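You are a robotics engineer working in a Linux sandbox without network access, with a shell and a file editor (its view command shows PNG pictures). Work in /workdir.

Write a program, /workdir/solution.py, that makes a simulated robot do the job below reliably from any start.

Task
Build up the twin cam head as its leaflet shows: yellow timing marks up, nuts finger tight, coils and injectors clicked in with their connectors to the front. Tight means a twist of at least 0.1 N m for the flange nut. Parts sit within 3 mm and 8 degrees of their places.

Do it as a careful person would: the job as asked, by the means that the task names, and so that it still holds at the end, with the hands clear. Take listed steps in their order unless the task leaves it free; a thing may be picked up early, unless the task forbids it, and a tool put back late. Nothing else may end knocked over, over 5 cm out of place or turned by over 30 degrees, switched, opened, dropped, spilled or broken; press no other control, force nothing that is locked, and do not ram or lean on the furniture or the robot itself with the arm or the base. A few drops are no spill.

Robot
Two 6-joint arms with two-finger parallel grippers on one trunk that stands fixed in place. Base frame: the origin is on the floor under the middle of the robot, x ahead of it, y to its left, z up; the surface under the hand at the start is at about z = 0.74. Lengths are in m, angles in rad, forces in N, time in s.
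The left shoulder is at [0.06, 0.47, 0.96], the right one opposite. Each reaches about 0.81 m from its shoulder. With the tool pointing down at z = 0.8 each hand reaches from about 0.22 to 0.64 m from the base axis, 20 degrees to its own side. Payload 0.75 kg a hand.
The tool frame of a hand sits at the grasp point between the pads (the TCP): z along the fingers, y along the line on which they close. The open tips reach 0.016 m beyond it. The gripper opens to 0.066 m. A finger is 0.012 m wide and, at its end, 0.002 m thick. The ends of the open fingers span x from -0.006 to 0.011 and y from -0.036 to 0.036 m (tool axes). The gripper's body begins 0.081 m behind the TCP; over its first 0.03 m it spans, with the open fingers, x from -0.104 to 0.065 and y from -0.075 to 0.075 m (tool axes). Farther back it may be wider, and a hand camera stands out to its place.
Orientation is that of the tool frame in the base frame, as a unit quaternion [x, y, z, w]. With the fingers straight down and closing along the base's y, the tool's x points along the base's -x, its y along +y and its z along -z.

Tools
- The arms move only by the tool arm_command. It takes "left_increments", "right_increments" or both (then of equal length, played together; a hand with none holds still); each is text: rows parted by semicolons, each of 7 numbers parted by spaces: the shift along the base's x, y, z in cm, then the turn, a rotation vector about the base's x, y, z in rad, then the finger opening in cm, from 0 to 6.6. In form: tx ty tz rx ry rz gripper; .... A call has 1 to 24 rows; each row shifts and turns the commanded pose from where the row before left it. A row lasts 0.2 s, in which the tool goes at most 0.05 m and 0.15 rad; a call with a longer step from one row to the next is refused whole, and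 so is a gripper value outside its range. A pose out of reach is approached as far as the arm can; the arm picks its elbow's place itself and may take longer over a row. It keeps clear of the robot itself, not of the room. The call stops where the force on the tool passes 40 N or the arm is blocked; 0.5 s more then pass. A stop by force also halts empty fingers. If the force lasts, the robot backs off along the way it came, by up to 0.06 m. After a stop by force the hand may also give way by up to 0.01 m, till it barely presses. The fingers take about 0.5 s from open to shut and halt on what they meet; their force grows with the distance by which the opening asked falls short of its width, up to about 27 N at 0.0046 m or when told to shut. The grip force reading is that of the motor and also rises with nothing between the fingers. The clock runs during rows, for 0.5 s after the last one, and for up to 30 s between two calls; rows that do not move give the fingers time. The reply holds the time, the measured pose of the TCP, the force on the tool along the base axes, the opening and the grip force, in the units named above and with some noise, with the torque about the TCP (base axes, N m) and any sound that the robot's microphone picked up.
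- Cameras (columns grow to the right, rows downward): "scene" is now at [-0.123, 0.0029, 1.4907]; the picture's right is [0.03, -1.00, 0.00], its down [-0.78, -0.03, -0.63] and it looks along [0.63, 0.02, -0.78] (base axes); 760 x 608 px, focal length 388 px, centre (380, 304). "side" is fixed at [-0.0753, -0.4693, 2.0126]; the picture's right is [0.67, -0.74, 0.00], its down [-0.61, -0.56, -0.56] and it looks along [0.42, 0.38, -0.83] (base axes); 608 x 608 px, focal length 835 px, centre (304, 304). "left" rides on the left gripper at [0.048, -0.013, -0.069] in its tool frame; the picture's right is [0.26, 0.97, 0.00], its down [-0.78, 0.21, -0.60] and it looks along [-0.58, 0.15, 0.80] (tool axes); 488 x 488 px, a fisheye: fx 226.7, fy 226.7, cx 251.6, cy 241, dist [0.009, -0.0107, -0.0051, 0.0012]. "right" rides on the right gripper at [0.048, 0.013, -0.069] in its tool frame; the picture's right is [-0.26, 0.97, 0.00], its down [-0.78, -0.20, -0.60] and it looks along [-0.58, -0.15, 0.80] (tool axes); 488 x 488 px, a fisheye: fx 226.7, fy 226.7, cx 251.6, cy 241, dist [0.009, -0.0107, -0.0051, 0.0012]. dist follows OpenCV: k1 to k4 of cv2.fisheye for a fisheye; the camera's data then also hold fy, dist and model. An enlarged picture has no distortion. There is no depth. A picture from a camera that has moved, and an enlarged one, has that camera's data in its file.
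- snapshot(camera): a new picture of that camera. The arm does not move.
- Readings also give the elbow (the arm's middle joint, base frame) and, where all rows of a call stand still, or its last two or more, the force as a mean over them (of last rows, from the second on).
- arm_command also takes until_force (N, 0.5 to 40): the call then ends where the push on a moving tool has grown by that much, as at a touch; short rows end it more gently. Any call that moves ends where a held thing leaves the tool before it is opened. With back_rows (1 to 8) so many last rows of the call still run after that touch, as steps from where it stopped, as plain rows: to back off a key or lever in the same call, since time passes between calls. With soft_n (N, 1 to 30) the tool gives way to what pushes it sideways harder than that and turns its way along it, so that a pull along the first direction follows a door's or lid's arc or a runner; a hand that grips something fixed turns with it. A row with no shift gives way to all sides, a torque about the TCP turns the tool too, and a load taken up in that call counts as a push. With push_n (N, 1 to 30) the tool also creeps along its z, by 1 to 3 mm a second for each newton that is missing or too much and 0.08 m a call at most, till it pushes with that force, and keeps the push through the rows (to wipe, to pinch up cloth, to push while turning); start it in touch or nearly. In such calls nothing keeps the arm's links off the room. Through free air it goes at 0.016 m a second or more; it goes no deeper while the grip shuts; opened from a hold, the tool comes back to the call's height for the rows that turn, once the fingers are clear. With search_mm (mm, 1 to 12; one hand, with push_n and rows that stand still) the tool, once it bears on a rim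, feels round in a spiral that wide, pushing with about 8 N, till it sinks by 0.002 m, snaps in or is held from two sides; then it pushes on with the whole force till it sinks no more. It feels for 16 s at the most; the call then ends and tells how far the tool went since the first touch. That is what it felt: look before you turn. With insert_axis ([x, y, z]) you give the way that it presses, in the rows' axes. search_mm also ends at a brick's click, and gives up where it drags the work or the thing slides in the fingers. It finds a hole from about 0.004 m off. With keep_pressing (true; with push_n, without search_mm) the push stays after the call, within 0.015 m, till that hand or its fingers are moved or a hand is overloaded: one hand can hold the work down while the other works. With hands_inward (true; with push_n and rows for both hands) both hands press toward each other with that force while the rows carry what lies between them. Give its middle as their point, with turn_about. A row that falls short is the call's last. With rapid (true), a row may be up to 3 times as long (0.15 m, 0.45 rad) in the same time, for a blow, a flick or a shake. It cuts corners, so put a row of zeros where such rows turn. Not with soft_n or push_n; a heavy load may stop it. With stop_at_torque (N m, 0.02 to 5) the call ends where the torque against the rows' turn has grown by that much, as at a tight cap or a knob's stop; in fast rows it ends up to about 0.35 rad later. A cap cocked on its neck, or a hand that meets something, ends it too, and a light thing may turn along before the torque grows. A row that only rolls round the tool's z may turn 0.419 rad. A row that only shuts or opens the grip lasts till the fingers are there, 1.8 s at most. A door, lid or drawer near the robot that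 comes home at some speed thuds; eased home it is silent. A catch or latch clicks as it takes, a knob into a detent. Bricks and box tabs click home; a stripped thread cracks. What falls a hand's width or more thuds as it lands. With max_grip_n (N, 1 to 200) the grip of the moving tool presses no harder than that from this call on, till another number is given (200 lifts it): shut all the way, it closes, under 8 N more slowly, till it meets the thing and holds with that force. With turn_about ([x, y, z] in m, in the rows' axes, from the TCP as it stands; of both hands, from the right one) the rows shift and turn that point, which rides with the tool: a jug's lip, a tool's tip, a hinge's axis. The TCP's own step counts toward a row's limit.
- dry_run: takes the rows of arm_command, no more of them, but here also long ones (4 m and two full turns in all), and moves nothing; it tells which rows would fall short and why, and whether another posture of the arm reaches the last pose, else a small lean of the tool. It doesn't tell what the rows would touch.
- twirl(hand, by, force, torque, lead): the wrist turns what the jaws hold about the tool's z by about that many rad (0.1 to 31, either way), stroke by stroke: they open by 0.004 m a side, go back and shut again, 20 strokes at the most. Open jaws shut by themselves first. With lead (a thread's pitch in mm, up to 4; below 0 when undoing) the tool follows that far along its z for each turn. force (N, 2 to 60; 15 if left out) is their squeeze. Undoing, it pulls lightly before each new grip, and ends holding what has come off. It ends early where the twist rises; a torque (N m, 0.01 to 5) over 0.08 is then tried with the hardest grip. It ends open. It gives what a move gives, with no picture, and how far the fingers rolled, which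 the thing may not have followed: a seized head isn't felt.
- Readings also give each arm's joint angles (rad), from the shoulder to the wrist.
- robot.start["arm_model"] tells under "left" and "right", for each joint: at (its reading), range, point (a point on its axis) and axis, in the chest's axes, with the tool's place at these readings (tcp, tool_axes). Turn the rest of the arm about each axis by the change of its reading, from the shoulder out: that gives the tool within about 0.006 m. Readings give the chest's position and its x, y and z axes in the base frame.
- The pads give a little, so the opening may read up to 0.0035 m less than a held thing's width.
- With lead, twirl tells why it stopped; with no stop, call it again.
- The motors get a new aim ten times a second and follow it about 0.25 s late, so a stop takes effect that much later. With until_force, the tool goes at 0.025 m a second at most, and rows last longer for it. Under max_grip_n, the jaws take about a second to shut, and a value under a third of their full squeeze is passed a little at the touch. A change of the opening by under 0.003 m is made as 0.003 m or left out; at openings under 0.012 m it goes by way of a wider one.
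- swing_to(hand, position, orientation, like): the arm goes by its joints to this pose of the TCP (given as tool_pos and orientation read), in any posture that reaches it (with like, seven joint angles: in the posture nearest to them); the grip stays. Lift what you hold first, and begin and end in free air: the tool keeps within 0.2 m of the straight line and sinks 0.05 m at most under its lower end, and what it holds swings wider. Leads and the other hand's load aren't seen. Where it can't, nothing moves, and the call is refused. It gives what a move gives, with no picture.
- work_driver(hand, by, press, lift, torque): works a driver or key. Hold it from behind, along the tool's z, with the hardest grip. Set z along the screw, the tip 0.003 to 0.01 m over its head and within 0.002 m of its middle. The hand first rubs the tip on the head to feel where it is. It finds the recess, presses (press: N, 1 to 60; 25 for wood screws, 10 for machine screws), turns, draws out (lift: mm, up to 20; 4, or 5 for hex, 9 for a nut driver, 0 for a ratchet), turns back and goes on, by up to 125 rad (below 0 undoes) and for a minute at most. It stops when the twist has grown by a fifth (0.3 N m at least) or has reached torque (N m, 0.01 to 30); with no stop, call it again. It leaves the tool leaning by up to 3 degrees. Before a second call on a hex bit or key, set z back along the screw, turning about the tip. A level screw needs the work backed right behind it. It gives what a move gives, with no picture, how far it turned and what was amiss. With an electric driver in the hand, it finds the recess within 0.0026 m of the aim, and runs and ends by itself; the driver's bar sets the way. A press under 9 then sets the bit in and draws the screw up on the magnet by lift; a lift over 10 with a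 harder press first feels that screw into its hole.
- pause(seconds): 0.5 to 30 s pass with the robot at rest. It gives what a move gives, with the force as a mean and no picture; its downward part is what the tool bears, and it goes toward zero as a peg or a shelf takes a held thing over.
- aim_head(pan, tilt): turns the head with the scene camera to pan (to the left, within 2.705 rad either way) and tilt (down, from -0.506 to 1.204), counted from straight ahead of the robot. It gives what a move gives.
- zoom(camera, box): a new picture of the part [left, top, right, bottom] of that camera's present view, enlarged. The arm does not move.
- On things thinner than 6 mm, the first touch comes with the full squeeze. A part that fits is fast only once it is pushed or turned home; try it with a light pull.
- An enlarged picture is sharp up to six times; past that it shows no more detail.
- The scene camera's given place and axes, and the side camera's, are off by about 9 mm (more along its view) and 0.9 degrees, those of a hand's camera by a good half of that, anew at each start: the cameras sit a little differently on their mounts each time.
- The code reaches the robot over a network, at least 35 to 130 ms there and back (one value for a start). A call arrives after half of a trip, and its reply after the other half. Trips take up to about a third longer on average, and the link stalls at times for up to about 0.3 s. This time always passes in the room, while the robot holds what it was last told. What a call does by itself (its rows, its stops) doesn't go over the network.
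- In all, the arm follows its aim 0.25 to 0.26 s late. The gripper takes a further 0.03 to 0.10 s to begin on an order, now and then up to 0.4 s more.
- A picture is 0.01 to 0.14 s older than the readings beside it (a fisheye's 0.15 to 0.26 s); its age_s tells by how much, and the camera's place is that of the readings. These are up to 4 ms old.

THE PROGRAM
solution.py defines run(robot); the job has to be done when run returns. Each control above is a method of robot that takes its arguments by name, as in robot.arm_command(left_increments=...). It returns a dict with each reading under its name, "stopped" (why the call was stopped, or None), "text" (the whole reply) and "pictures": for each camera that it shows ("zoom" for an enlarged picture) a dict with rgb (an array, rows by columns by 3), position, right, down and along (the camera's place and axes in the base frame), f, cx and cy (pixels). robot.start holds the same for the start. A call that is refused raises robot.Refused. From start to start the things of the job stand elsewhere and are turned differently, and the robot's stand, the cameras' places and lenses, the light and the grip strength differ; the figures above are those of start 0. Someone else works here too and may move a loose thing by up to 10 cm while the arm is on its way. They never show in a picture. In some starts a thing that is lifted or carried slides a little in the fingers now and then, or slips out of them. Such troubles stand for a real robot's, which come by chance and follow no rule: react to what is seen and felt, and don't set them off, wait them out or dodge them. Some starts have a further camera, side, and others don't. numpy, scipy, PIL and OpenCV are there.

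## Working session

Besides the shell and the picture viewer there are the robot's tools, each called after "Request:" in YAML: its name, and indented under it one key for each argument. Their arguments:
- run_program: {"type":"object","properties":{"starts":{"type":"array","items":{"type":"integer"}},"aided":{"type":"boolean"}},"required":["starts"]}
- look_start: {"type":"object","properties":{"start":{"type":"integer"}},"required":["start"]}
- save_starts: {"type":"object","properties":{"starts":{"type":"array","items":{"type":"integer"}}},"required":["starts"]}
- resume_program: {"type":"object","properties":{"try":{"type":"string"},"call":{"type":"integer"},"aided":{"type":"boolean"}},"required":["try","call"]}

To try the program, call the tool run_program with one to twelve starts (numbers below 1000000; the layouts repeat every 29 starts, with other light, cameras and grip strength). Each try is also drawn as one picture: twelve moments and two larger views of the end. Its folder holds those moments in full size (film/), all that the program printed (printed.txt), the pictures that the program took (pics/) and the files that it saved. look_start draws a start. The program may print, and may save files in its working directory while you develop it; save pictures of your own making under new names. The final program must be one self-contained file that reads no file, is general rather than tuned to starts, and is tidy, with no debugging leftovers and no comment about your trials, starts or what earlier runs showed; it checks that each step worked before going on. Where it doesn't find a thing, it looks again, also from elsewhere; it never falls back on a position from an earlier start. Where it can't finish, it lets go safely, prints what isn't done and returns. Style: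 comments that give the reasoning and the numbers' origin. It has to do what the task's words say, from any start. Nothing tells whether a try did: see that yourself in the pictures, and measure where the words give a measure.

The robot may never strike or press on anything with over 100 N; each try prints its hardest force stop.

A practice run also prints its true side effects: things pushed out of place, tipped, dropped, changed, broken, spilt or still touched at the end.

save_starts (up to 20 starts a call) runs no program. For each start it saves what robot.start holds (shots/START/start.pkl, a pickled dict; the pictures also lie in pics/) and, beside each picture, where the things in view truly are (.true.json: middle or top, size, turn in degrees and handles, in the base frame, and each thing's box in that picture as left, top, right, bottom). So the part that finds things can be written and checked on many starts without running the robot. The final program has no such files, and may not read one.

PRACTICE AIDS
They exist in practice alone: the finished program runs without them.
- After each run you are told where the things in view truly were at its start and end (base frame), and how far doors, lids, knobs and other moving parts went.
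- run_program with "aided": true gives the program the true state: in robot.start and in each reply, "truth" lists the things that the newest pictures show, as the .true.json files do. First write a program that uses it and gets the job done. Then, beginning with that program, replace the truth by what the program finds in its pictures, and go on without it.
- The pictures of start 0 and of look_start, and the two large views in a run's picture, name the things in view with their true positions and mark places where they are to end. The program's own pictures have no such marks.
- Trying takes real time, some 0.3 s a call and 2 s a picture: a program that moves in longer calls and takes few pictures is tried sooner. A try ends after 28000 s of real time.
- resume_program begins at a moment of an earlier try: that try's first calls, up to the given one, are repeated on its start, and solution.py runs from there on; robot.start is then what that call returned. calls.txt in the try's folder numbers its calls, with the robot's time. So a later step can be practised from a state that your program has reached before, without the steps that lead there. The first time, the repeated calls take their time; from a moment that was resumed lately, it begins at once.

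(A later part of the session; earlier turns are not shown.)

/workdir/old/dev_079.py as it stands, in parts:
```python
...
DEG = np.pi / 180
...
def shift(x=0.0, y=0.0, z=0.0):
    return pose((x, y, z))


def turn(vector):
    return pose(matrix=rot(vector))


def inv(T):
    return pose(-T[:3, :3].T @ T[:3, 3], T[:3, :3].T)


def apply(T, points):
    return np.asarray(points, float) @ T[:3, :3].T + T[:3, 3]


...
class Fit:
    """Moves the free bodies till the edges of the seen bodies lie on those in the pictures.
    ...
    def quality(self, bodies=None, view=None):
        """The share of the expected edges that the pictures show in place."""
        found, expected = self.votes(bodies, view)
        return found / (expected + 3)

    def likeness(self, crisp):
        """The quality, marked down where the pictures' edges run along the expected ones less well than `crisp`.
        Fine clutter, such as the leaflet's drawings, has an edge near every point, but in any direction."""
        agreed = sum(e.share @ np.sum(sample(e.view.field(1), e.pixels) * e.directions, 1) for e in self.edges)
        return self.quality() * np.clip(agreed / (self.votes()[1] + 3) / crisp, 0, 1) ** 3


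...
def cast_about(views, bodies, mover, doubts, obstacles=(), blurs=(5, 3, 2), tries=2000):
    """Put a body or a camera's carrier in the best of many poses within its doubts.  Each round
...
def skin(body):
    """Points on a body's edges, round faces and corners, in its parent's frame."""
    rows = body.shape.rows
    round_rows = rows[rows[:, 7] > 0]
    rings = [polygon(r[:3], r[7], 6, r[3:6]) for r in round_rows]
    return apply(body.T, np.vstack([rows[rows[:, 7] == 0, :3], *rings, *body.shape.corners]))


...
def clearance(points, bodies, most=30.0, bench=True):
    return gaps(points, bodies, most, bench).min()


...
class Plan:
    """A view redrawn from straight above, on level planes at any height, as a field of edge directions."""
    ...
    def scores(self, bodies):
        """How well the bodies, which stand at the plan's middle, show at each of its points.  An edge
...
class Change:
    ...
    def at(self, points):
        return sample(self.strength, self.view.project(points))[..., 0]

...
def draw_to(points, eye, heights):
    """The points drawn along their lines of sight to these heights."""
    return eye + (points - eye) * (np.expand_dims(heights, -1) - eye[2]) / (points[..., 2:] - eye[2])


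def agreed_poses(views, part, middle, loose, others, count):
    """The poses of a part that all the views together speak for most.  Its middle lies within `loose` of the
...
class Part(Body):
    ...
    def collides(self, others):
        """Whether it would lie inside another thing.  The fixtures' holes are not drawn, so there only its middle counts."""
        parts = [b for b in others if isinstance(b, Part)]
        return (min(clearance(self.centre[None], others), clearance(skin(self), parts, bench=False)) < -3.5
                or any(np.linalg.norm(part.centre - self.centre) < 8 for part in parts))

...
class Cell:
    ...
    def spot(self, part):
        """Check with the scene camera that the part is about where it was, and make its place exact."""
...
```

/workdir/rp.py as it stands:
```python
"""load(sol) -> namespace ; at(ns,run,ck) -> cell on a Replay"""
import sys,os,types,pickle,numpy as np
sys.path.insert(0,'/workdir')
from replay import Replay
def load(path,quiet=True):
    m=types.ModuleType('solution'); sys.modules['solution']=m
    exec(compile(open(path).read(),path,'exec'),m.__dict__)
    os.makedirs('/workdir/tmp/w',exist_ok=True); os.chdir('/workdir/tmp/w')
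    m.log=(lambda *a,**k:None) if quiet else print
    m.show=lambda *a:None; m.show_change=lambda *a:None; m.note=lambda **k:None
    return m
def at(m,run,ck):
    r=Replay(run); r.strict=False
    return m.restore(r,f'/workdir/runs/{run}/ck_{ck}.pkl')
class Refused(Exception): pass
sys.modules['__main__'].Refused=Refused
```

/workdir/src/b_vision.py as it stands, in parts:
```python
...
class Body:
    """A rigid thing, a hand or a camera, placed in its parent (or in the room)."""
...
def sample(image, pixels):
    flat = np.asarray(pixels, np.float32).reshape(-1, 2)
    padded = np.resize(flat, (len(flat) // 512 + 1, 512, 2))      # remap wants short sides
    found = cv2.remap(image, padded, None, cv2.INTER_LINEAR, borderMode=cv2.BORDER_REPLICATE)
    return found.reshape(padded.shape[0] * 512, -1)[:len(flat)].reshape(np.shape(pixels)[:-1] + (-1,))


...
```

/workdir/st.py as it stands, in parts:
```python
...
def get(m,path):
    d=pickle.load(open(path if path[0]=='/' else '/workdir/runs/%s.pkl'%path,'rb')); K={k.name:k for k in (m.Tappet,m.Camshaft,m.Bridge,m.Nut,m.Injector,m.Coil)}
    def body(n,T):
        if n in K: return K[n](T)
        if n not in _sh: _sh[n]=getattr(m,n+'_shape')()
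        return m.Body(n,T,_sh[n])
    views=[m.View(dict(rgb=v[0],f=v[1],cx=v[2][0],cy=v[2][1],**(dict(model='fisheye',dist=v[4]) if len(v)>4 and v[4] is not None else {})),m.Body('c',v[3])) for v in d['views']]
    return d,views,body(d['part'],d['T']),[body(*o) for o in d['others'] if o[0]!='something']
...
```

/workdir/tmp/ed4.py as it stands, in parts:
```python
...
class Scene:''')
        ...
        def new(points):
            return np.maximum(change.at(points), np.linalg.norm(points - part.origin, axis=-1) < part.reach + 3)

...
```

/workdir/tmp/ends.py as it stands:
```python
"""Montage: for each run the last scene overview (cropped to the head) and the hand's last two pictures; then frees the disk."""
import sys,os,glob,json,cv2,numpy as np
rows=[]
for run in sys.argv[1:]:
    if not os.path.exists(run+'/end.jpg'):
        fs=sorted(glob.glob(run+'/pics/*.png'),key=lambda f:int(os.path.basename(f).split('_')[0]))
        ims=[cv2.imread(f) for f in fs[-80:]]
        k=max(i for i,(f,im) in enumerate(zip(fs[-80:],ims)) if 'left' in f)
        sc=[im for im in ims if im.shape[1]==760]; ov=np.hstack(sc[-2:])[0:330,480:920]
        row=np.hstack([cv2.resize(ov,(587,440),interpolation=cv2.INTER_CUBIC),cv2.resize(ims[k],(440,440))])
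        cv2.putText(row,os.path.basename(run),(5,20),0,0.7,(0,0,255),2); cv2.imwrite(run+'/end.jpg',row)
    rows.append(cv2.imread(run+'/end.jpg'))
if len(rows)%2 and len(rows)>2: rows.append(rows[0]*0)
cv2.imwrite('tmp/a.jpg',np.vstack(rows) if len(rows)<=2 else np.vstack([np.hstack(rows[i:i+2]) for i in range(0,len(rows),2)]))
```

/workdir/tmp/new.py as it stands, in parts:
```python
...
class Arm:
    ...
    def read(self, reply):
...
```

```bash
cd /workdir && for s in 52 56 71 72 73 75 134 77; do echo == $s; grep -h "TROUBLE\|STOPPED\|LOST" runs/079_start$s/log.txt | cut -c1-150; done; python3 tmp/ends.py runs/079_start{52,56,71,72,73,75,134,77}
```

```text
== 52
TROUBLE the nut has slid in the fingers 
   LOST coil [649.42 323.29 875.52  -0.53   0.17   1.72] stopped in row 6 (left hand): the held thing left the tool; the commanded pose is now the mea
TROUBLE the coil slipped out of the fingers 
== 56
   STOPPED stopped in row 3 (left hand): the force on the tool passed its limit at 40 N (the readings are from after the stop); the commanded pose is 
== 71
== 72
TROUBLE the nut is not where it was 
   STOPPED stopped in row 4 (left hand): the force on the tool passed its limit at 40 N (the readings are from after the stop); the commanded pose is 
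== 73
== 75
== 134
== 77
TROUBLE the bridge is not where it was 
```

View /workdir/tmp/a.jpg

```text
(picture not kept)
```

View /workdir/runs/079_start74/v029_find_camshaft.jpg

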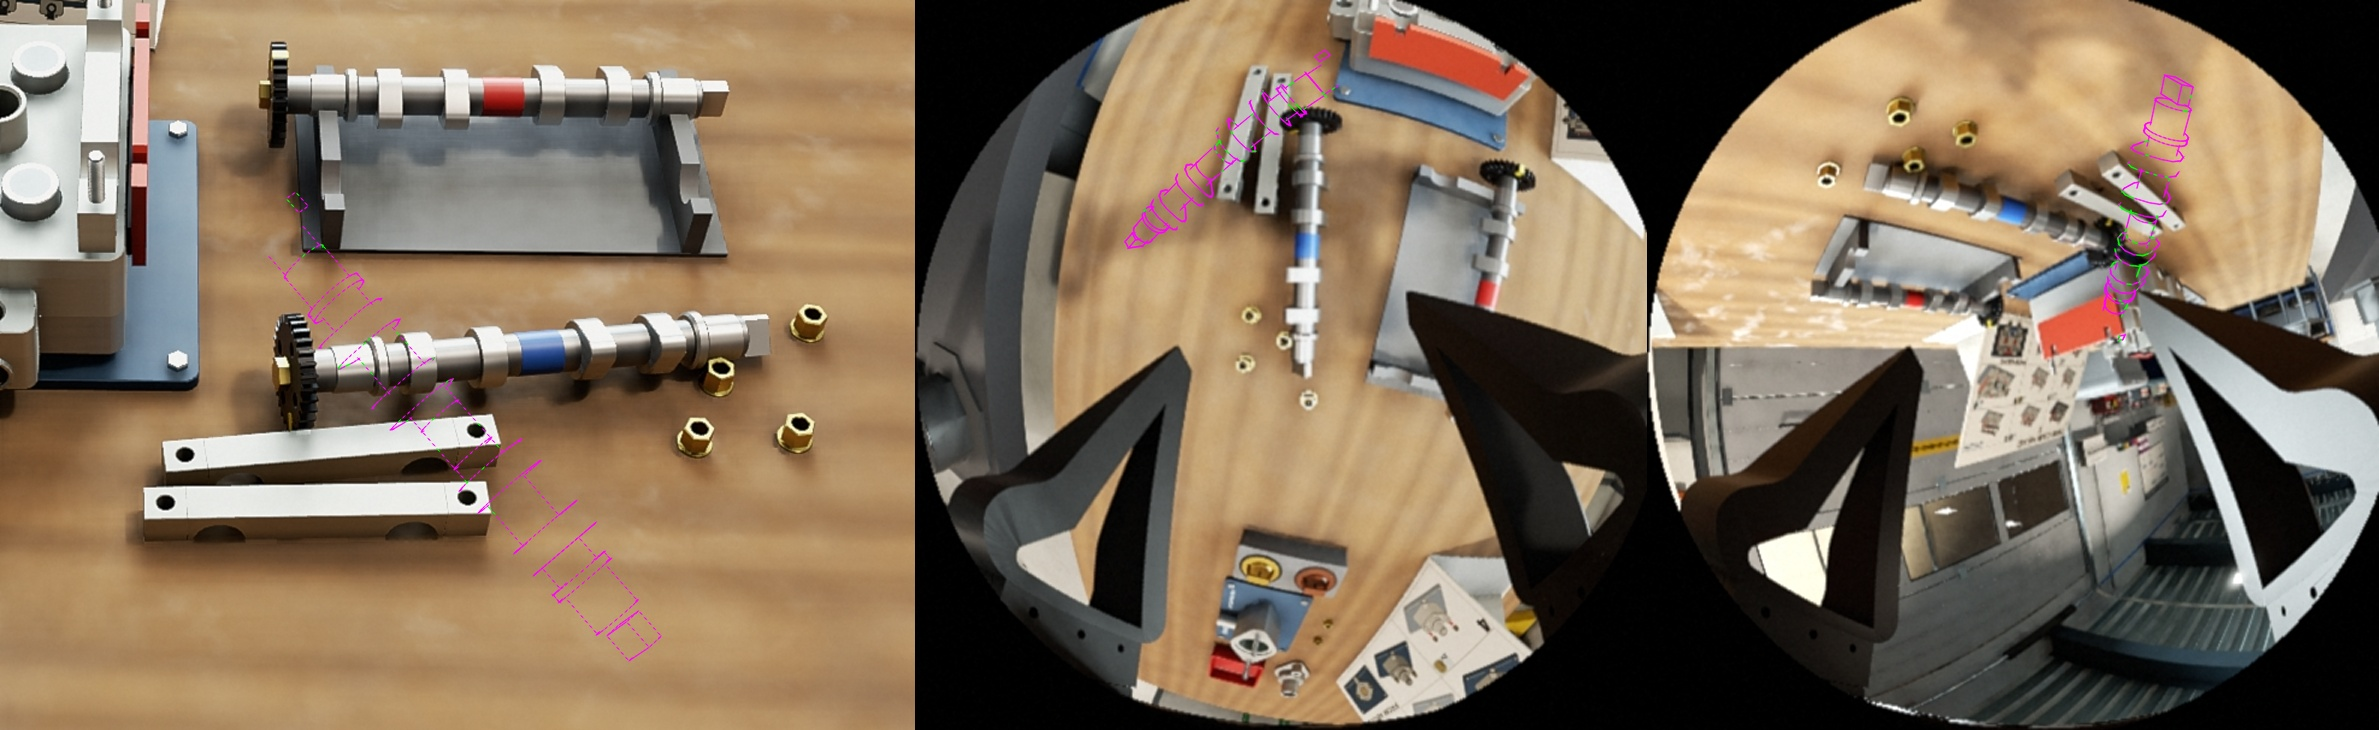

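```bash
cd /workdir && cat src/g_tumble.py; ls tmp | head -80; ls
```

```text
# ---------------------------------------------------------------- finding what has fallen or been moved

class Change:
    """How strongly edges have come or gone between two overviews.  Grain and soft shadows stay under 20."""

    def __init__(self, earlier, latest):
        fine, coarse = (cv2.GaussianBlur(np.float32(latest.rgb) - earlier.rgb, (0, 0), blur) for blur in (1.05, 3))
        self.view, self.strength = latest, cv2.GaussianBlur(np.linalg.norm(fine - coarse, axis=2), (0, 0), 2)

    def at(self, points):
        return sample(self.strength, self.view.project(points))[..., 0]

    def patches(self):
        """The middle pixel of each patch of change, and its half width in mm."""
        mask = cv2.morphologyEx((self.strength > 10).astype(np.uint8), cv2.MORPH_CLOSE, np.ones((5, 5)))
        _, labels, boxes, _ = cv2.connectedComponentsWithStats(mask)
        for k, (left, top, width, height, area) in enumerate(boxes):
            if k and area > 90 and self.strength[labels == k].max() > 20:
                corners = np.array([(left, top), (left + width, top + height)])
                yield corners.mean(0), np.ptp(self.view.on_level(corners, BENCH + 30), axis=0).max() / 2


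def draw_to(points, eye, heights):
    """The points drawn along their lines of sight to these heights."""
    return eye + (points - eye) * (np.expand_dims(heights, -1) - eye[2]) / (points[..., 2:] - eye[2])


def agreed_poses(views, part, middle, loose, others, count):
    """The poses of a part that all the views together speak for most.  Its middle lies within `loose` of the
    first view's line of sight through that point, up to its own size nearer."""
    step, eyes = np.clip(part.reach / 18, 1.2, 3), [view.camera.T[:3, 3] for view in views]
    views, shape = part.sketch(views)
    plans = [Plan(view, middle, loose + part.reach + part.rise, step) for view in views]
    level = plans[0].points[np.linalg.norm((plans[0].points - middle)[..., :2], axis=2) < loose] + middle[2] * Z
    spots = np.array([draw_to(level, eyes[0], middle[2] + rise) for rise in np.arange(-9, part.rise + 4, 1.5 * step)])
    gap = np.array([gaps(layer, others, 60) for layer in spots])
    spots = spots[(gap > -2) & (gap < part.rise)]
    cells = [(draw_to(spots, eye, middle[2]) - middle)[:, :2] / step + plans[0].size // 2 for eye in eyes]
    found = []
    for attitude in part.attitudes() if len(spots) else []:
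        part.T = shift(*middle) @ attitude @ shift(*-part.middle)
        score = sum(sample(plan.scores([Body("", part.T, shape)]).astype(np.float32), at)[:, 0] for plan, at in zip(plans, cells))
        score *= spots[:, 2] - middle[2] + apply(part.T, part.shape.corners)[:, 2].min() > BENCH - 4
        found.append((score.max(), spots[score.argmax()], attitude))
    chosen = []
    for _, spot, attitude in sorted(found, key=lambda option: -option[0]):
        part.T = shift(*spot) @ attitude @ shift(*-part.middle)
        ends = spot + np.outer((-1, 1), apply(attitude, part.reach * part.axis))
        unlike = all(np.abs(ends - e).max() > 5 + part.reach / 10 for e in chosen)
        if len(chosen) < count and unlike and not part.collides(others):
            chosen.append(ends)
            yield part.T


Trial = namedtuple("Trial", "quality evidence T")


def recognise(views, part, middle, loose, others):
    """The best pose near this point for a part that may lie any way up.  Its rolls look much alike; the
    evidence grows with the edges' length too, and so tells the side with more to see from the plain one."""
    def fitted(T, search):
        part.T = T
        if search:
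            cast_about(views, [part], part, doubts, near, blurs=(6, 4), tries=800)
        fit = Fit(views, [part], {part: 2 * doubts} | dict.fromkeys(cameras, (1, 1, 1, 0, 0, 0)), near, (5, 3, 1.5, 1, 1))
        for camera, place in cameras.items():
            camera.T = place
        # The few edges of a mostly hidden thing are too easily found in anything else, and nothing hangs in the air.
        bare = sum(len(e.rows) for e in fit.edges) / max(sum(len(Edges(view, part, [part]).rows) for view in views), 1)
        quality = fit.likeness(part.crisp) * min(1, 0.5 + bare) * (1 if clearance(skin(part), near) < 5 else 0.6)
        quality *= not part.collides(near) and clearance(skin(part), []) > -5
        return Trial(quality, quality * fit.votes()[0] * 0.8 ** sum(not part.agrees(view) for view in views), part.T)

    cameras = {view.camera: view.camera.T for view in views}
    near = [b for b in others if np.linalg.norm(b.T[:3, 3] - middle) < 250 + loose + part.reach]
    doubts = np.r_[1.5, 1.5, 1.5, np.full(3, min(0.1, 2 / part.reach)) + 0.05 * part.axis]
    trials = [fitted(T, True) for T in list(agreed_poses(views, part, middle, loose, near, 8))]
    log('   trials', ' '.join('%.2f' % t.quality for t in trials))
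    best = Trial(0, 0, part.T)
    for trial in sorted(trials, key=lambda trial: -trial.quality)[:3]:
        if trial.quality > max(0.35, best.quality - 0.12):
            for T, search in [(trial.T @ S, False) for S in part.rolls[1:]] + [(None, True)]:
                trial = max(trial, fitted(trial.T if T is None else T, search), key=lambda trial: trial.evidence)
            best = max(best, trial, key=lambda trial: trial.quality * trial.evidence)
    return best
008.txt
a.jpg
a.png
b.jpg
b.png
bands.pkl
c.png
c1.py
c2.py
c3.py
c4.py
cal.pkl
cal2.pkl
cams0.pkl
cl.py
cr.npy
cr.py
cs.py
dumpnut.py
ed1.py
ed2.py
ed3.py
ed4.py
ed5.py
ed6.py
ed7.py
ed8.py
en.py
en2.py
ends.py
evnut.py
fin.py
final.py
firsts.pkl
g1.py
g2.py
h1.py
hb.py
iv
m.jpg
m.png
mounts.pkl
nd.py
nd2.py
nd3.pkl
nd3.py
nd4.py
new.py
nl
nutstat.py
nutstat2.py
o0
o1
o1.txt
o2
o2.txt
ov.py
p1.py
p2.py
params.json
pc.py
play.py
q1.py
q2.py
q3.py
q4.py
r2.py
r3.py
r4.py
r5.py
r6.py
rc
re1.py
re2.py
re3.py
rp
rs.log
rs.py
rs2.py
rsA0.pkl
__pycache__
an1.py
an10.py
an11.py
an12.py
an13.py
an14.py
an15.py
an2.py
an3.py
an4.py
an5.py
an6.py
an7.py
an8.py
an9.py
ansl.py
calls.py
cases
cases2
dev.py
dumpcases.py
ep.py
evlook.py
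exp
f.sh
fin.py
fitnut.py
l.sh
lg.sh
lg2.sh
lg3.sh
lib0.py
logwrap.py
m0.py
m1.py
m2.py
m3.py
m4.py
m5.py
m6.py
m7.py
m8.py
m9.py
mk.sh
montage.py
mos.py
nutend.py
old
pics
pm.py
replay.py
rp.py
runs
s1.py
s2.py
s3.py
shots
solution.py
src
st.py
st1.py
st2.py
start0
sub.py
t1.py
t2.py
t3.py
t4.py
t5.py
tmp
```

```bash
cd /workdir && cat tmp/rs.py; echo ------; cat tmp/ends.py; echo -----; grep -n "class Plan" -A62 src/g_survey.py; grep -n "def camshaft_shape" -A28 src/c_shapes.py; ls cases | head -30; ls cases | wc -l
```

```text
import sys,glob,os; sys.path.insert(0,'/workdir')
from st import *
m=load(sys.argv[1]); out=sys.argv[2]; k=int(sys.argv[3]); kinds=sys.argv[4].split(',')
fs=sorted(glob.glob('/workdir/runs/06[1-6]*/site*.pkl'))+sorted(glob.glob('/workdir/runs/060*/site*.pkl'))[::3]
R={}
for f in fs[k::2]:
    d,views,part,others=get(m,f)
    if part.name not in kinds or len(views)<2: continue
    t=time.time(); tr=m.recognise(views,part,d['middle'],d['loose'],others); part.T=tr.T
    at=m.apply(m.shift(595,125,740)@m.inv(d['head']),part.centre); key={'nut':'flange nut'}.get(part.name,part.name)
    ds=[np.linalg.norm(np.array(x['centre'])*1000-at) for x in d['truth'] or [] if key in x['name']]
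    R[f]=dict(T=tr.T,q=tr.quality,e=tr.evidence,off=min(ds) if ds else None,name=part.name,at=at,t=time.time()-t)
    pickle.dump(R,open(f'{out}{k}.pkl','wb'))
------
"""Montage: for each run the last scene overview (cropped to the head) and the hand's last two pictures; then frees the disk."""
import sys,os,glob,json,cv2,numpy as np
rows=[]
for run in sys.argv[1:]:
    if not os.path.exists(run+'/end.jpg'):
        fs=sorted(glob.glob(run+'/pics/*.png'),key=lambda f:int(os.path.basename(f).split('_')[0]))
        ims=[cv2.imread(f) for f in fs[-80:]]
        k=max(i for i,(f,im) in enumerate(zip(fs[-80:],ims)) if 'left' in f)
        sc=[im for im in ims if im.shape[1]==760]; ov=np.hstack(sc[-2:])[0:330,480:920]
        row=np.hstack([cv2.resize(ov,(587,440),interpolation=cv2.INTER_CUBIC),cv2.resize(ims[k],(440,440))])
        cv2.putText(row,os.path.basename(run),(5,20),0,0.7,(0,0,255),2); cv2.imwrite(run+'/end.jpg',row)
    rows.append(cv2.imread(run+'/end.jpg'))
if len(rows)%2 and len(rows)>2: rows.append(rows[0]*0)
cv2.imwrite('tmp/a.jpg',np.vstack(rows) if len(rows)<=2 else np.vstack([np.hstack(rows[i:i+2]) for i in range(0,len(rows),2)]))
-----
5:class Plan:
6-    """A view redrawn from straight above, on level planes at any height, as a field of edge directions."""
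7-
8-    def __init__(self, view, middle, reach, step):
9-        self.view, self.middle, self.step = view, np.array([*middle[:2], 0.0]), step
10-        self.size = cv2.getOptimalDFTSize(int(2 * reach / step))
11-        line = (np.arange(self.size) - self.size // 2) * step
12-        self.points = self.middle + np.dstack([*np.meshgrid(line, line), np.zeros((self.size, self.size))])
13-        pixel = np.linalg.norm(self.middle + BENCH * Z - view.camera.world[:3, 3]) / view.f
14-        self.image = cv2.GaussianBlur(view.smooth, (0, 0), max(0.3, 0.35 * step / pixel))
15-        self.spectra = {}
16-
17-    def spectrum(self, level):
18-        if level not in self.spectra:
19-            pixels = self.view.project(self.points + level * Z)
20-            field = edge_field(sample(self.image, pixels), 0.9)
21-            self.spectra[level] = fft2((field[..., 0] + 1j * field[..., 1]) * self.view.contains(pixels))
22-        return self.spectra[level]
23-
24-    def scores(self, bodies):
25-        """How well the bodies, which stand at the plan's middle, show at each of its points.  An edge
26-        is drawn into the nearest of a few levels, so that perspective holds all over the plan."""
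27-        eye, layer = self.view.camera.world[:3, 3], 6 * self.step
28-        edges = [Edges(self.view, body, bodies) for body in bodies]
29-        points, directions = (np.vstack(part) for part in zip(*[edge_points(e.body, self.view, e.rows) for e in edges]))
30-        levels = BENCH + layer * np.round((points[:, 2:] - BENCH) / layer)
31-        flat, ahead = (eye + (p - eye) * (levels - eye[2]) / (p[:, 2:] - eye[2]) for p in (points, points + directions))
32-        across = (ahead - flat) @ (-1j, 1, 0)
33-        weights = np.concatenate([e.rows[:, 6] for e in edges]) * across ** 2 / np.maximum(np.abs(across), 1e-6)
34-        cells = np.round((flat - self.middle)[:, 1::-1] / self.step).astype(int) % self.size
35-        total = 0
36-        for level in np.unique(levels):
37-            stencil, chosen = np.zeros((self.size, self.size), np.complex64), levels[:, 0] == level
38-            np.add.at(stencil, tuple(cells[chosen].T), weights[chosen])
39-            total = total + self.spectrum(level) * np.conj(fft2(stencil))
40-        return ifft2(total).real / np.abs(weights).sum()
41-
42-    def candidates(self, bodies, rests, count):
43-        """The likeliest poses of the first body, which the others ride on, with their scores.
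44-        `rests` are the ways that it may stand, as poses on the bench under the origin."""
45-        scores = []
46-        for rest in rests:
47-            bodies[0].T = shift(*self.middle) @ rest
48-            scores.append(self.scores(bodies))
49-        best, which = np.max(scores, 0), np.argmax(scores, 0)
50-        peaks = np.argwhere(best == cv2.dilate(best, np.ones((7, 7), np.uint8)))
51-        peaks = sorted(map(tuple, peaks), key=lambda cell: -best[cell])[:count]
52-        return [(best[cell], shift(*self.points[cell]) @ rests[which[cell]]) for cell in peaks]
53-
54-
55-def standing(step, period=360, rest=shift(z=BENCH)):
56-    """A pose on the bench, turned in steps of so many degrees; those that face the robot come first."""
57-    return [turn(angle * DEG * Z) @ rest for angle in sorted(np.arange(-period / 2, period / 2, step), key=abs)]
58-
59-
60-def level_doubts(T, across, round, up=0.01, tilt=0.0):
61-    """The doubts, in its own axes, of a thing at T that mainly slides and turns on the bench."""
62-    axes, tilt = block_diag(T[:3, :3], T[:3, :3]), max(tilt, 0.002 * up)
63-    return axes.T @ as_covariance([across, across, up, tilt, tilt, round]) @ axes
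64-
65-
66-def locate(plans, bodies, rests, others, allowed, count=5, up=0.01):
67-    """Put the first body, which the others ride on, where the plans' views show them best, and tell how well.
95:def camshaft_shape():
96-    """Origin in the middle of the coloured band, y towards the sprocket, z to the timing mark."""
97-    s = Shape(3)
98-    s.rod(-11 * Y, 11 * Y, 10.5)
99-    for side in (-1, 1):
100-        for a, b in ((11.5, 19.7), (32.3, 55.7), (68.3, 80)):
101-            s.rod(side * a * Y, side * b * Y, 10.4, rims=(False, False))
102-        s.rod(side * 80 * Y, side * 84 * Y, 14.5)                               # thrust collar
103-        s.rod(side * 85 * Y, side * 104.6 * Y, 11.3, rims=(False, True))        # journal
104-        heel = [(side * 15.2 * np.cos(a), 0, 15.2 * np.sin(a)) for a in np.linspace(-2.1, 2.1, 9)]
105-        nose = [(side * (6.7 * np.cos(a) - 16), 0, 6.7 * np.sin(a)) for a in np.linspace(2.1, 4.18, 4)]
106-        for middle in (side * 26, side * 62):
107-            ring = np.array(heel + nose) + (middle - 6.3) * Y
108-            s.prism(ring, 12.6 * Y, edges=False)
109-            s.outline(ring)
110-            s.outline(ring + 12.6 * Y)
111-    s.rod(105 * Y, 118 * Y, 10.4, rims=(False, False))
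112-    s.rod(118 * Y, 126 * Y, 28, rims=(False, False), sides=False)               # sprocket
113-    s.outline(rectangle((-3, 3), (117.7, 126.3), 29.3))                         # timing mark
114-    s.box((-4.1, 4.1), (-122, -108), (-10, 10))                                 # flat tail
115-    return s.done()
116-
117-
118-def bridge_shape():
119-    """Origin in the middle of its underside, x along it."""
120-    s = Shape(4)
121-    s.box((-80, 80), (-9, 9), (0, BRIDGE_HEIGHT), edges=False)
122-    s.outline(rectangle((-80, 80), (-9, 9), BRIDGE_HEIGHT))
123-    for end in (-1, 1):
046_start10_0118_tappet_put_in_0.55.pkl
046_start10_0226_tappet_put_in_0.61.pkl
046_start10_0312_camshaft_pick_0.82.pkl
046_start10_0520_nut_pick_0.64.pkl
046_start10_0552_nut_put_in_0.58.pkl
046_start10_0568_nut_fit_nut_0.62.pkl
046_start10_0694_nut_pick_0.62.pkl
046_start10_0704_nut_set_down_0.78.pkl
046_start10_0813_nut_run_down_0.41.pkl
046_start10_0856_nut_run_down_0.80.pkl
046_start10_1152_nut_run_down_0.80.pkl
046_start10_1800_nut_run_down_0.80.pkl
046_start10_1824_nut_run_down_0.82.pkl
046_start10_1848_nut_run_down_0.82.pkl
046_start10_1872_nut_run_down_0.81.pkl
046_start10_1896_nut_run_down_0.82.pkl
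046_start10_1928_nut_pick_0.85.pkl
046_start10_1968_nut_run_down_0.83.pkl
046_start10_2056_nut_pick_0.68.pkl
046_start10_2080_nut_pick_0.76.pkl
046_start10_2128_nut_run_down_0.80.pkl
046_start10_2152_nut_run_down_0.85.pkl
046_start10_2176_nut_run_down_0.75.pkl
046_start10_2182_nut_run_down_0.28.pkl
046_start10_2189_nut_fit_nut_0.55.pkl
046_start10_2736_injector_pick_0.71.pkl
046_start10_2752_injector_put_in_0.64.pkl
046_start10_2792_injector_put_in_0.66.pkl
046_start10_2811_injector_check_seated_0.58.pkl
046_start10_2824_coil_click_in_0.75.pkl
672
```

```bash
cd /workdir && cat st.py; cat > tmp/d1.py <<'E'
import sys; sys.path.insert(0,'/workdir')
from st import *
m=load('/workdir/old/dev_079.py')
d,views,part,others=get(m,'/workdir/runs/079_start74/site342.pkl')
np.set_printoptions(precision=2,suppress=True)
c=m.apply(d['head']@m.inv(m.shift(595,125,740)),(510,-180,760)); print(c,d['middle'],d['loose'],part.middle,part.reach)
T0=part.T
near=others
doubts=np.r_[1.5,1.5,1.5,np.full(3,2/part.reach)+0.05*part.axis]
for roll in range(0,360,30):
    part.T=m.shift(*c)@m.turn(10*m.DEG*m.Z)@m.turn(4*m.DEG*m.X)@m.turn(roll*m.DEG*m.Y)@m.shift(*-part.middle)
    m.cast_about(views,[part],part,3*doubts,near,blurs=(6,4),tries=800)
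    fit=m.Fit(views,[part],{part:2*doubts},near,(5,3,1.5,1,1))
    print(roll,'%.2f %.2f'%(fit.quality(),fit.likeness(part.crisp)),part.centre,part.T[:3,1],part.T[:3,2],part.collides(near),'%.1f'%m.clearance(m.skin(part),[]),[(b.name,round(m.clearance(m.skin(part),[b],bench=False),1)) for b in near if m.clearance(m.skin(part),[b],bench=False)<3])
part.T=T0
for T in list(m.agreed_poses(views,part,d['middle'],d['loose'],near,8)): print(m.apply(T,part.middle),T[:3,1],T[:3,2])
E
python3 tmp/d1.py
```

```text
import sys,pickle,time,numpy as np; sys.path.insert(0,'/workdir')
from rp import load
import cv2
np.set_printoptions(precision=2,suppress=True,linewidth=200)
_sh={}
def get(m,path):
    d=pickle.load(open(path if path[0]=='/' else '/workdir/runs/%s.pkl'%path,'rb')); K={k.name:k for k in (m.Tappet,m.Camshaft,m.Bridge,m.Nut,m.Injector,m.Coil)}
    def body(n,T):
        if n in K: return K[n](T)
        if n not in _sh: _sh[n]=getattr(m,n+'_shape')()
        return m.Body(n,T,_sh[n])
    views=[m.View(dict(rgb=v[0],f=v[1],cx=v[2][0],cy=v[2][1],**(dict(model='fisheye',dist=v[4]) if len(v)>4 and v[4] is not None else {})),m.Body('c',v[3])) for v in d['views']]
    return d,views,body(d['part'],d['T']),[body(*o) for o in d['others'] if o[0]!='something']
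def picture(m,views,part,others,h=480):
    fit=m.Fit(views,[part],{},others,(1,)); return np.hstack([m.draw(v,fit,h/v.rgb.shape[0])[:h-1] for v in views])[...,::-1]
[ 499.4  -189.39  760.  ] [ 494.47 -158.07  754.  ] 69.92646644606404 [0.   2.15 7.22] 126.107445531619
0 0.31 0.01 [ 489.53 -194.65  764.16] [-0.24  0.97  0.04] [-0.22 -0.09  0.97] True -6.5 [('bridge', np.float64(-4.4))]
30 0.31 0.01 [ 491.88 -194.15  761.62] [-0.22  0.97  0.05] [0.37 0.03 0.93] False -6.6 [('bridge', np.float64(-1.3))]
60 0.32 0.01 [ 492.5  -193.81  762.17] [-0.22  0.97  0.06] [0.48 0.06 0.88] True -5.0 [('bridge', np.float64(-3.5))]
90 0.30 0.01 [ 493.47 -193.87  759.23] [-0.2   0.98  0.06] [0.94 0.17 0.29] True -8.9 [('bridge', np.float64(-5.0))]
120 0.32 0.01 [ 497.43 -191.27  750.41] [-0.22  0.97  0.08] [ 0.94  0.23 -0.26] True -15.6 [('bridge', np.float64(-4.6))]
150 0.22 0.00 [ 513.87 -192.64  761.37] [-0.18  0.98 -0.03] [ 0.1  -0.02 -0.99] False -5.1 []
180 0.73 0.71 [ 495.37 -192.89  754.57] [-0.17  0.98  0.07] [-0.49 -0.02 -0.87] False 0.5 []
210 0.80 0.80 [ 493.7  -193.29  755.83] [-0.17  0.98  0.07] [-0.72 -0.07 -0.69] False 0.4 [('bridge', np.float64(1.0))]
240 0.81 0.81 [ 493.74 -193.27  755.8 ] [-0.17  0.98  0.07] [-0.71 -0.07 -0.7 ] False 0.4 [('bridge', np.float64(1.1))]
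270 0.19 0.00 [ 512.55 -195.24  758.2 ] [-0.17  0.98  0.03] [-0.78 -0.15  0.61] False -10.6 []
300 0.71 0.61 [ 492.32 -193.62  757.94] [-0.17  0.98  0.07] [-0.91 -0.12 -0.4 ] False 0.5 [('bridge', np.float64(-0.0))]
330 0.25 0.00 [ 511.1  -192.43  765.52] [-0.17  0.98  0.08] [-0.02 -0.08  1.  ] False -2.6 []
[ 453.75 -139.9   812.5 ] [ 0.54  0.77 -0.34] [0.2  0.28 0.94]
[ 503.43 -173.01  812.5 ] [ 0.7   0.62 -0.34] [0.26 0.23 0.94]
[ 442.71 -145.42  812.5 ] [ 0.38  0.86 -0.34] [0.14 0.31 0.94]
[ 515.9 -159.6  799. ] [ 0.73  0.65 -0.22] [0.16 0.14 0.98]
[ 384.75 -131.62  812.5 ] [ 0.22  0.91 -0.34] [0.08 0.33 0.94]
[ 434.43 -104.02  812.5 ] [0.71 0.57 0.42] [-0.33 -0.27  0.91]
[444.62 -83.04 803.5 ] [0.72 0.64 0.26] [-0.19 -0.17  0.97]
[ 409.59 -145.42  812.5 ] [0.73 0.59 0.34] [-0.27 -0.21  0.94]
```

```bash
cd /workdir && cat > tmp/d2.py <<'E'
import sys; sys.path.insert(0,'/workdir')
from st import *
s=open('/workdir/old/dev_079.py').read().replace("    chosen = []\n    for _, spot","    for sc,spot,att in sorted(found, key=lambda option: -option[0])[:14]:\n        part.T = shift(*spot) @ att @ shift(*-part.middle); print('%.3f'%sc,spot,att[:3,1],part.collides(others))\n    chosen = []\n    for _, spot")
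open('/workdir/tmp/new.py','w').write(s)
m=load('/workdir/tmp/new.py')
d,views,part,others=get(m,'/workdir/runs/079_start74/site342.pkl')
t=time.time(); list(m.agreed_poses(views,part,d['middle'],d['loose'],others,8)); print(time.time()-t)
E
python3 tmp/d2.py; sed -n 1,94p src/c_shapes.py; for f in runs/0*/site*.pkl; do echo $f; done | cut -d/ -f2 | sort | uniq -c | awk '{printf "%s:%s ",$2,$1}'
```

```text
0.362 [ 453.75 -139.9   812.5 ] [ 0.54  0.77 -0.34] False
0.339 [ 453.75 -142.66  812.5 ] [ 0.5   0.8  -0.34] False
0.325 [ 503.43 -173.01  812.5 ] [ 0.7   0.62 -0.34] False
0.324 [ 453.75 -139.9   812.5 ] [ 0.55  0.78 -0.3 ] False
0.318 [ 453.75 -142.66  812.5 ] [ 0.51  0.8  -0.3 ] False
0.312 [ 503.43 -173.01  812.5 ] [ 0.73  0.59 -0.34] False
0.298 [ 503.43 -173.01  812.5 ] [ 0.67  0.66 -0.34] False
0.296 [ 510.36 -165.84  808.  ] [ 0.71  0.63 -0.3 ] False
0.295 [ 450.99 -139.9   812.5 ] [ 0.57  0.74 -0.34] False
0.293 [ 510.36 -165.84  808.  ] [ 0.74  0.6  -0.3 ] False
0.290 [ 453.75 -139.9   812.5 ] [ 0.56  0.79 -0.26] False
0.290 [ 442.71 -145.42  812.5 ] [ 0.38  0.86 -0.34] False
0.286 [ 450.99 -142.66  812.5 ] [ 0.46  0.82 -0.34] False
0.285 [ 515.9 -159.6  799. ] [ 0.73  0.65 -0.22] False
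7.291749477386475


# ---------------------------------------------------------------- the kit
# All sizes were measured in enlarged pictures from several sides.  The head's frame stands on
# the bench under its middle: x from inlet to exhaust, y towards the sprockets' end.

DECK = 84.0         # the face with the tappet bores
SADDLE = 110.0      # the camshafts' axis, and the face that the bridges sit on
STUD_TIP = 137.5
WELL_TOP = 104.0    # the coils' tubes
BOSS_TOP = 63.0     # the injectors' bosses
TAPPET_HEIGHT, BRIDGE_HEIGHT, NUT_HEIGHT = 24.0, 18.0, 13.0
NUT_FLATS, PITCH = 13.0, 1.25
NUT_TRAVEL = 7.5    # from where its thread takes down to the bridge
INJECTOR_LENGTH, COIL_LENGTH = 63.5, 106.1
BORES = [(x, y) for x in (45, -45) for y in (-62, -26, 26, 62)]
STUDS = [(x, y) for y in (-95, 95) for x in (70, -70)]
WELLS = [(0, -44), (0, 44)]
PORTS = [(-100.5, -44), (-100.5, 44)]
LABEL_X = 73.0      # the INLET and EXHAUST labels lie this far either side of the middle


def head_shape():
    s = Shape(4)
    s.slab((-95, 95), (-144.6, 144.6), (0, 7), 9)
    s.slab((-84.8, 84.8), (-107.8, 107.8), (7, DECK), 9)
    for x, y in BORES:
        s.circle((x, y, DECK), 15)
    for x, y in STUDS:
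        s.rod((x, y, SADDLE), (x, y, STUD_TIP - 1), 4, rims=(False, False))
        s.circle((x, y, STUD_TIP), 3.1)
        s.circle((np.sign(x) * 84, np.sign(y) * 134, 11.7), 4.9)        # the plate's bolts
    for x, y in WELLS:
        s.rod((x, y, DECK), (x, y, WELL_TOP), 13.9, rims=(False, True))
        s.circle((x, y, WELL_TOP), 10.8)
    for x, y in PORTS:
        s.slab((-112.8, -80), (y - 21.9, y + 21.9), (24, BOSS_TOP), 7)
        s.circle((x, y, BOSS_TOP), 7.2)
        s.circle((-115.5, y, 35.2), 9, X)
    for side in (-1, 1):
        s.outline(rectangle((side * LABEL_X - 8, side * LABEL_X + 8), (-38, 38), DECK))
        ys = sorted((side * 86, side * 104))        # a bearing wall with its two saddles
        s.box((-80, 80), ys, (DECK, 98), edges=False)
        for xs in ((-80, -57.6), (-32.4, 32.4), (57.6, 80)):
            s.box(xs, ys, (98, SADDLE), edges=False)
            s.outline(rectangle(xs, ys, SADDLE))
        for y in ys:
            s.line((-80, y, DECK), (-80, y, SADDLE))
    ys = (-118, -111)                               # the red plate, slotted for the camshafts' tails
    s.box((-66, 66), ys, (60, 99), edges=False)
    for xs in ((-66, -51.3), (-38.6, 38.6), (51.3, 66)):
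        s.box(xs, ys, (99, 114.2), edges=False)
        s.outline(rectangle(xs, ys, 114.2))
    s.outline([(-66, -118, 114), (-66, -118, 60), (66, -118, 60), (66, -118, 114)], closed=False)
    s.outline([(-66, -111, 114), (-66, -111, 60), (-66, -118, 60)], closed=False)
    return s.done()


def tray_shape():
    s = Shape(5)
    s.slab((-52, 52), (-106, 106), (0, 6.4), 5)
    return s.done()


def stand_shape():
    """The stand of the coils and injectors."""
    s = Shape(5)
    s.slab((-22, 22), (-106, 106), (0, 19.2), 5)
    return s.done()


def cradle_shape():
    """The cradle of the camshafts."""
    s = Shape(5)
    s.box((-55.8, 55.8), (-100, 100), (0, 3), edges=False)
    s.outline(rectangle((-55.8, 55.8), (-100, 100), 3))
    for ys in ((-100, -90), (90, 100)):
        s.box((-56, 56), ys, (3, 21), edges=False)
        for xs in ((-56, -44.6), (-19.4, 19.4), (44.6, 56)):
            s.box(xs, ys, (21, 33.8), edges=False)
            s.outline(rectangle(xs, ys, 33.8))
        for y in ys:
            s.line((-56, y, 3), (-56, y, 33.8))
    return s.done()


def tappet_shape():
    """Origin in the middle of its foot."""
    s = Shape(2.5)
    s.rod(0.7 * Z, (TAPPET_HEIGHT - 0.3) * Z, 13.95)
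    s.circle(TAPPET_HEIGHT * Z, 10)         # the shim
    return s.done()


076_start16:8 076_start24:2 076_start25:2 076_start26:1 076_start27:1 076_start57:1 076_start76:1 077_start25:1 078_start105:21 078_start44:86 078_start46:1 078_start49:1 078_start50:15 078_start53:1 078_start55:50 078_start83:2 079_start52:1 079_start72:1 079_start73:1 079_start74:65 079_start75:1 079_start77:2 
```

```bash
cd /workdir && cat > tmp/d3.py <<'E'
import sys; sys.path.insert(0,'/workdir')
from st import *
m=load('/workdir/old/dev_079.py'); from types import SimpleNamespace
globals().update({k:getattr(m,k) for k in 'Plan shift turn Z X Y DEG draw_to sample Body pose plane_axes'.split()})
for site in (332,342,351):
  d,views,part,others=get(m,'/workdir/runs/079_start74/site%d.pkl'%site)
  middle,loose,step=d['middle'],d['loose'],3
  eyes=[v.camera.T[:3,3] for v in views]; print(site,middle,loose,eyes)
  plans=[Plan(view, middle, loose + part.reach + part.rise, step) for view in views]
  def sc(spot,att):
    part.T = shift(*middle) @ att @ shift(*-part.middle); out=[]
    for p,e in zip(plans,eyes):
        S=p.scores([Body("",part.T,part.shape)]).astype(np.float32); at=(draw_to(spot[None],e,middle[2])-middle)[:,:2]/step+p.size//2
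        i,j=np.round(at[0]).astype(int); w=S[j-4:j+5,i-4:i+5]
        out.append('%.2f (max near %.2f at %s, all %.2f)'%(sample(S,at)[0,0],w.max(),np.array(np.unravel_index(w.argmax(),w.shape))-4,S.max()))
    return out
  for roll in (0,225):
    att=turn(10*DEG*Z)@turn(4*DEG*X)@turn(roll*DEG*Y); T=shift(499,-195,760.7)@att
    print(roll,sc(m.apply(T,part.middle),att))
  print(sc(np.array([ 453.75,-139.9,812.5 ]),turn(-35*DEG*Z)@turn(-20*DEG*X)))
E
python3 tmp/d3.py; grep -n "def edge_field" -A14 src/b_vision.py;  grep -n "def sample" -A10 src/b_vision.py
```

```text
332 [ 545.44 -187.58  771.19] 20 [array([-117.5 ,   -0.01, 1484.59]), array([ 368.5 , -397.86,  951.39]), array([ 486.66, -256.78, 1083.07])]
0 ['0.04 (max near 0.05 at [0 0], all 0.11)', '0.13 (max near 0.14 at [0 0], all 0.18)', '0.03 (max near 0.05 at [-1 -4], all 0.13)']
225 ['0.04 (max near 0.07 at [1 1], all 0.14)', '0.09 (max near 0.13 at [-4 -4], all 0.21)', '-0.01 (max near 0.04 at [-3 -4], all 0.12)']
['0.04 (max near 0.04 at [0 0], all 0.08)', '0.12 (max near 0.14 at [1 2], all 0.24)', '0.02 (max near 0.05 at [4 3], all 0.09)']
342 [ 494.47 -158.07  754.  ] 69.92646644606404 [array([-117.5 ,   -0.01, 1484.59]), array([ 525.39, -227.42, 1071.85]), array([ 339.92, -382.33,  932.97])]
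0 ['0.04 (max near 0.05 at [0 1], all 0.17)', '0.01 (max near 0.05 at [-2 -4], all 0.13)', '0.13 (max near 0.14 at [-1  0], all 0.19)']
225 ['0.08 (max near 0.09 at [0 1], all 0.14)', '0.07 (max near 0.08 at [0 0], all 0.11)', '0.20 (max near 0.20 at [0 1], all 0.23)']
['0.04 (max near 0.05 at [ 0 -1], all 0.10)', '0.04 (max near 0.05 at [-1  1], all 0.09)', '0.28 (max near 0.28 at [1 0], all 0.28)']
351 [ 617.97 -196.29  754.  ] 52.4080750122626 [array([-117.5 ,   -0.01, 1484.59]), array([ 559.89, -329.05, 1046.4 ]), array([ 599.06, -470.48,  935.82])]
0 ['0.05 (max near 0.05 at [0 1], all 0.12)', '0.04 (max near 0.09 at [-1 -4], all 0.12)', '0.19 (max near 0.22 at [1 1], all 0.22)']
225 ['0.09 (max near 0.09 at [0 0], all 0.16)', '0.08 (max near 0.10 at [0 1], all 0.13)', '0.25 (max near 0.30 at [-1  2], all 0.30)']
173:def edge_field(image, blur):
174-    """Each pixel's edge direction as (cos, sin) of twice its angle, so that clutter sums to zero."""
175-    gx, gy = (cv2.Sobel(image, cv2.CV_32F, *order) / 8 for order in ((1, 0), (0, 1)))
176-    field = np.dstack([np.mean(gx * gx - gy * gy, 2), np.mean(2 * gx * gy, 2)])
177-    return cv2.GaussianBlur(field / (np.mean(gx * gx + gy * gy, 2, keepdims=True) + 30), (0, 0), blur)
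178-
179-
180-def sample(image, pixels):
181-    flat = np.asarray(pixels, np.float32).reshape(-1, 2)
182-    padded = np.resize(flat, (len(flat) // 512 + 1, 512, 2))      # remap wants short sides
183-    found = cv2.remap(image, padded, None, cv2.INTER_LINEAR, borderMode=cv2.BORDER_REPLICATE)
184-    return found.reshape(padded.shape[0] * 512, -1)[:len(flat)].reshape(np.shape(pixels)[:-1] + (-1,))
185-
186-
187-def hidden(points, eye, bodies):
180:def sample(image, pixels):
181-    flat = np.asarray(pixels, np.float32).reshape(-1, 2)
182-    padded = np.resize(flat, (len(flat) // 512 + 1, 512, 2))      # remap wants short sides
183-    found = cv2.remap(image, padded, None, cv2.INTER_LINEAR, borderMode=cv2.BORDER_REPLICATE)
184-    return found.reshape(padded.shape[0] * 512, -1)[:len(flat)].reshape(np.shape(pixels)[:-1] + (-1,))
185-
186-
187-def hidden(points, eye, bodies):
188-    """Which of these points some solid hides from the eye."""
189-    result = np.zeros(len(points), bool)
190-    for body in bodies:Traceback (most recent call last):
  File "/workdir/tmp/d3.py", line 20, in <module>
    print(sc(np.array([ 453.75,-139.9,812.5 ]),turn(-35*DEG*Z)@turn(-20*DEG*X)))
          ~~^^^^^^^^^^^^^^^^^^^^^^^^^^^^^^^^^^^^^^^^^^^^^^^^^^^^^^^^^^^^^^^^^^^
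  File "/workdir/tmp/d3.py", line 15, in sc
    out.append('%.2f (max near %.2f at %s, all %.2f)'%(sample(S,at)[0,0],w.max(),np.array(np.unravel_index(w.argmax(),w.shape))-4,S.max()))
                                                                         ~~~~~^^
    return umr_maximum(a, axis, None, out, keepdims, initial, where)
ValueError: zero-size array to reduction operation maximum which has no identity
```

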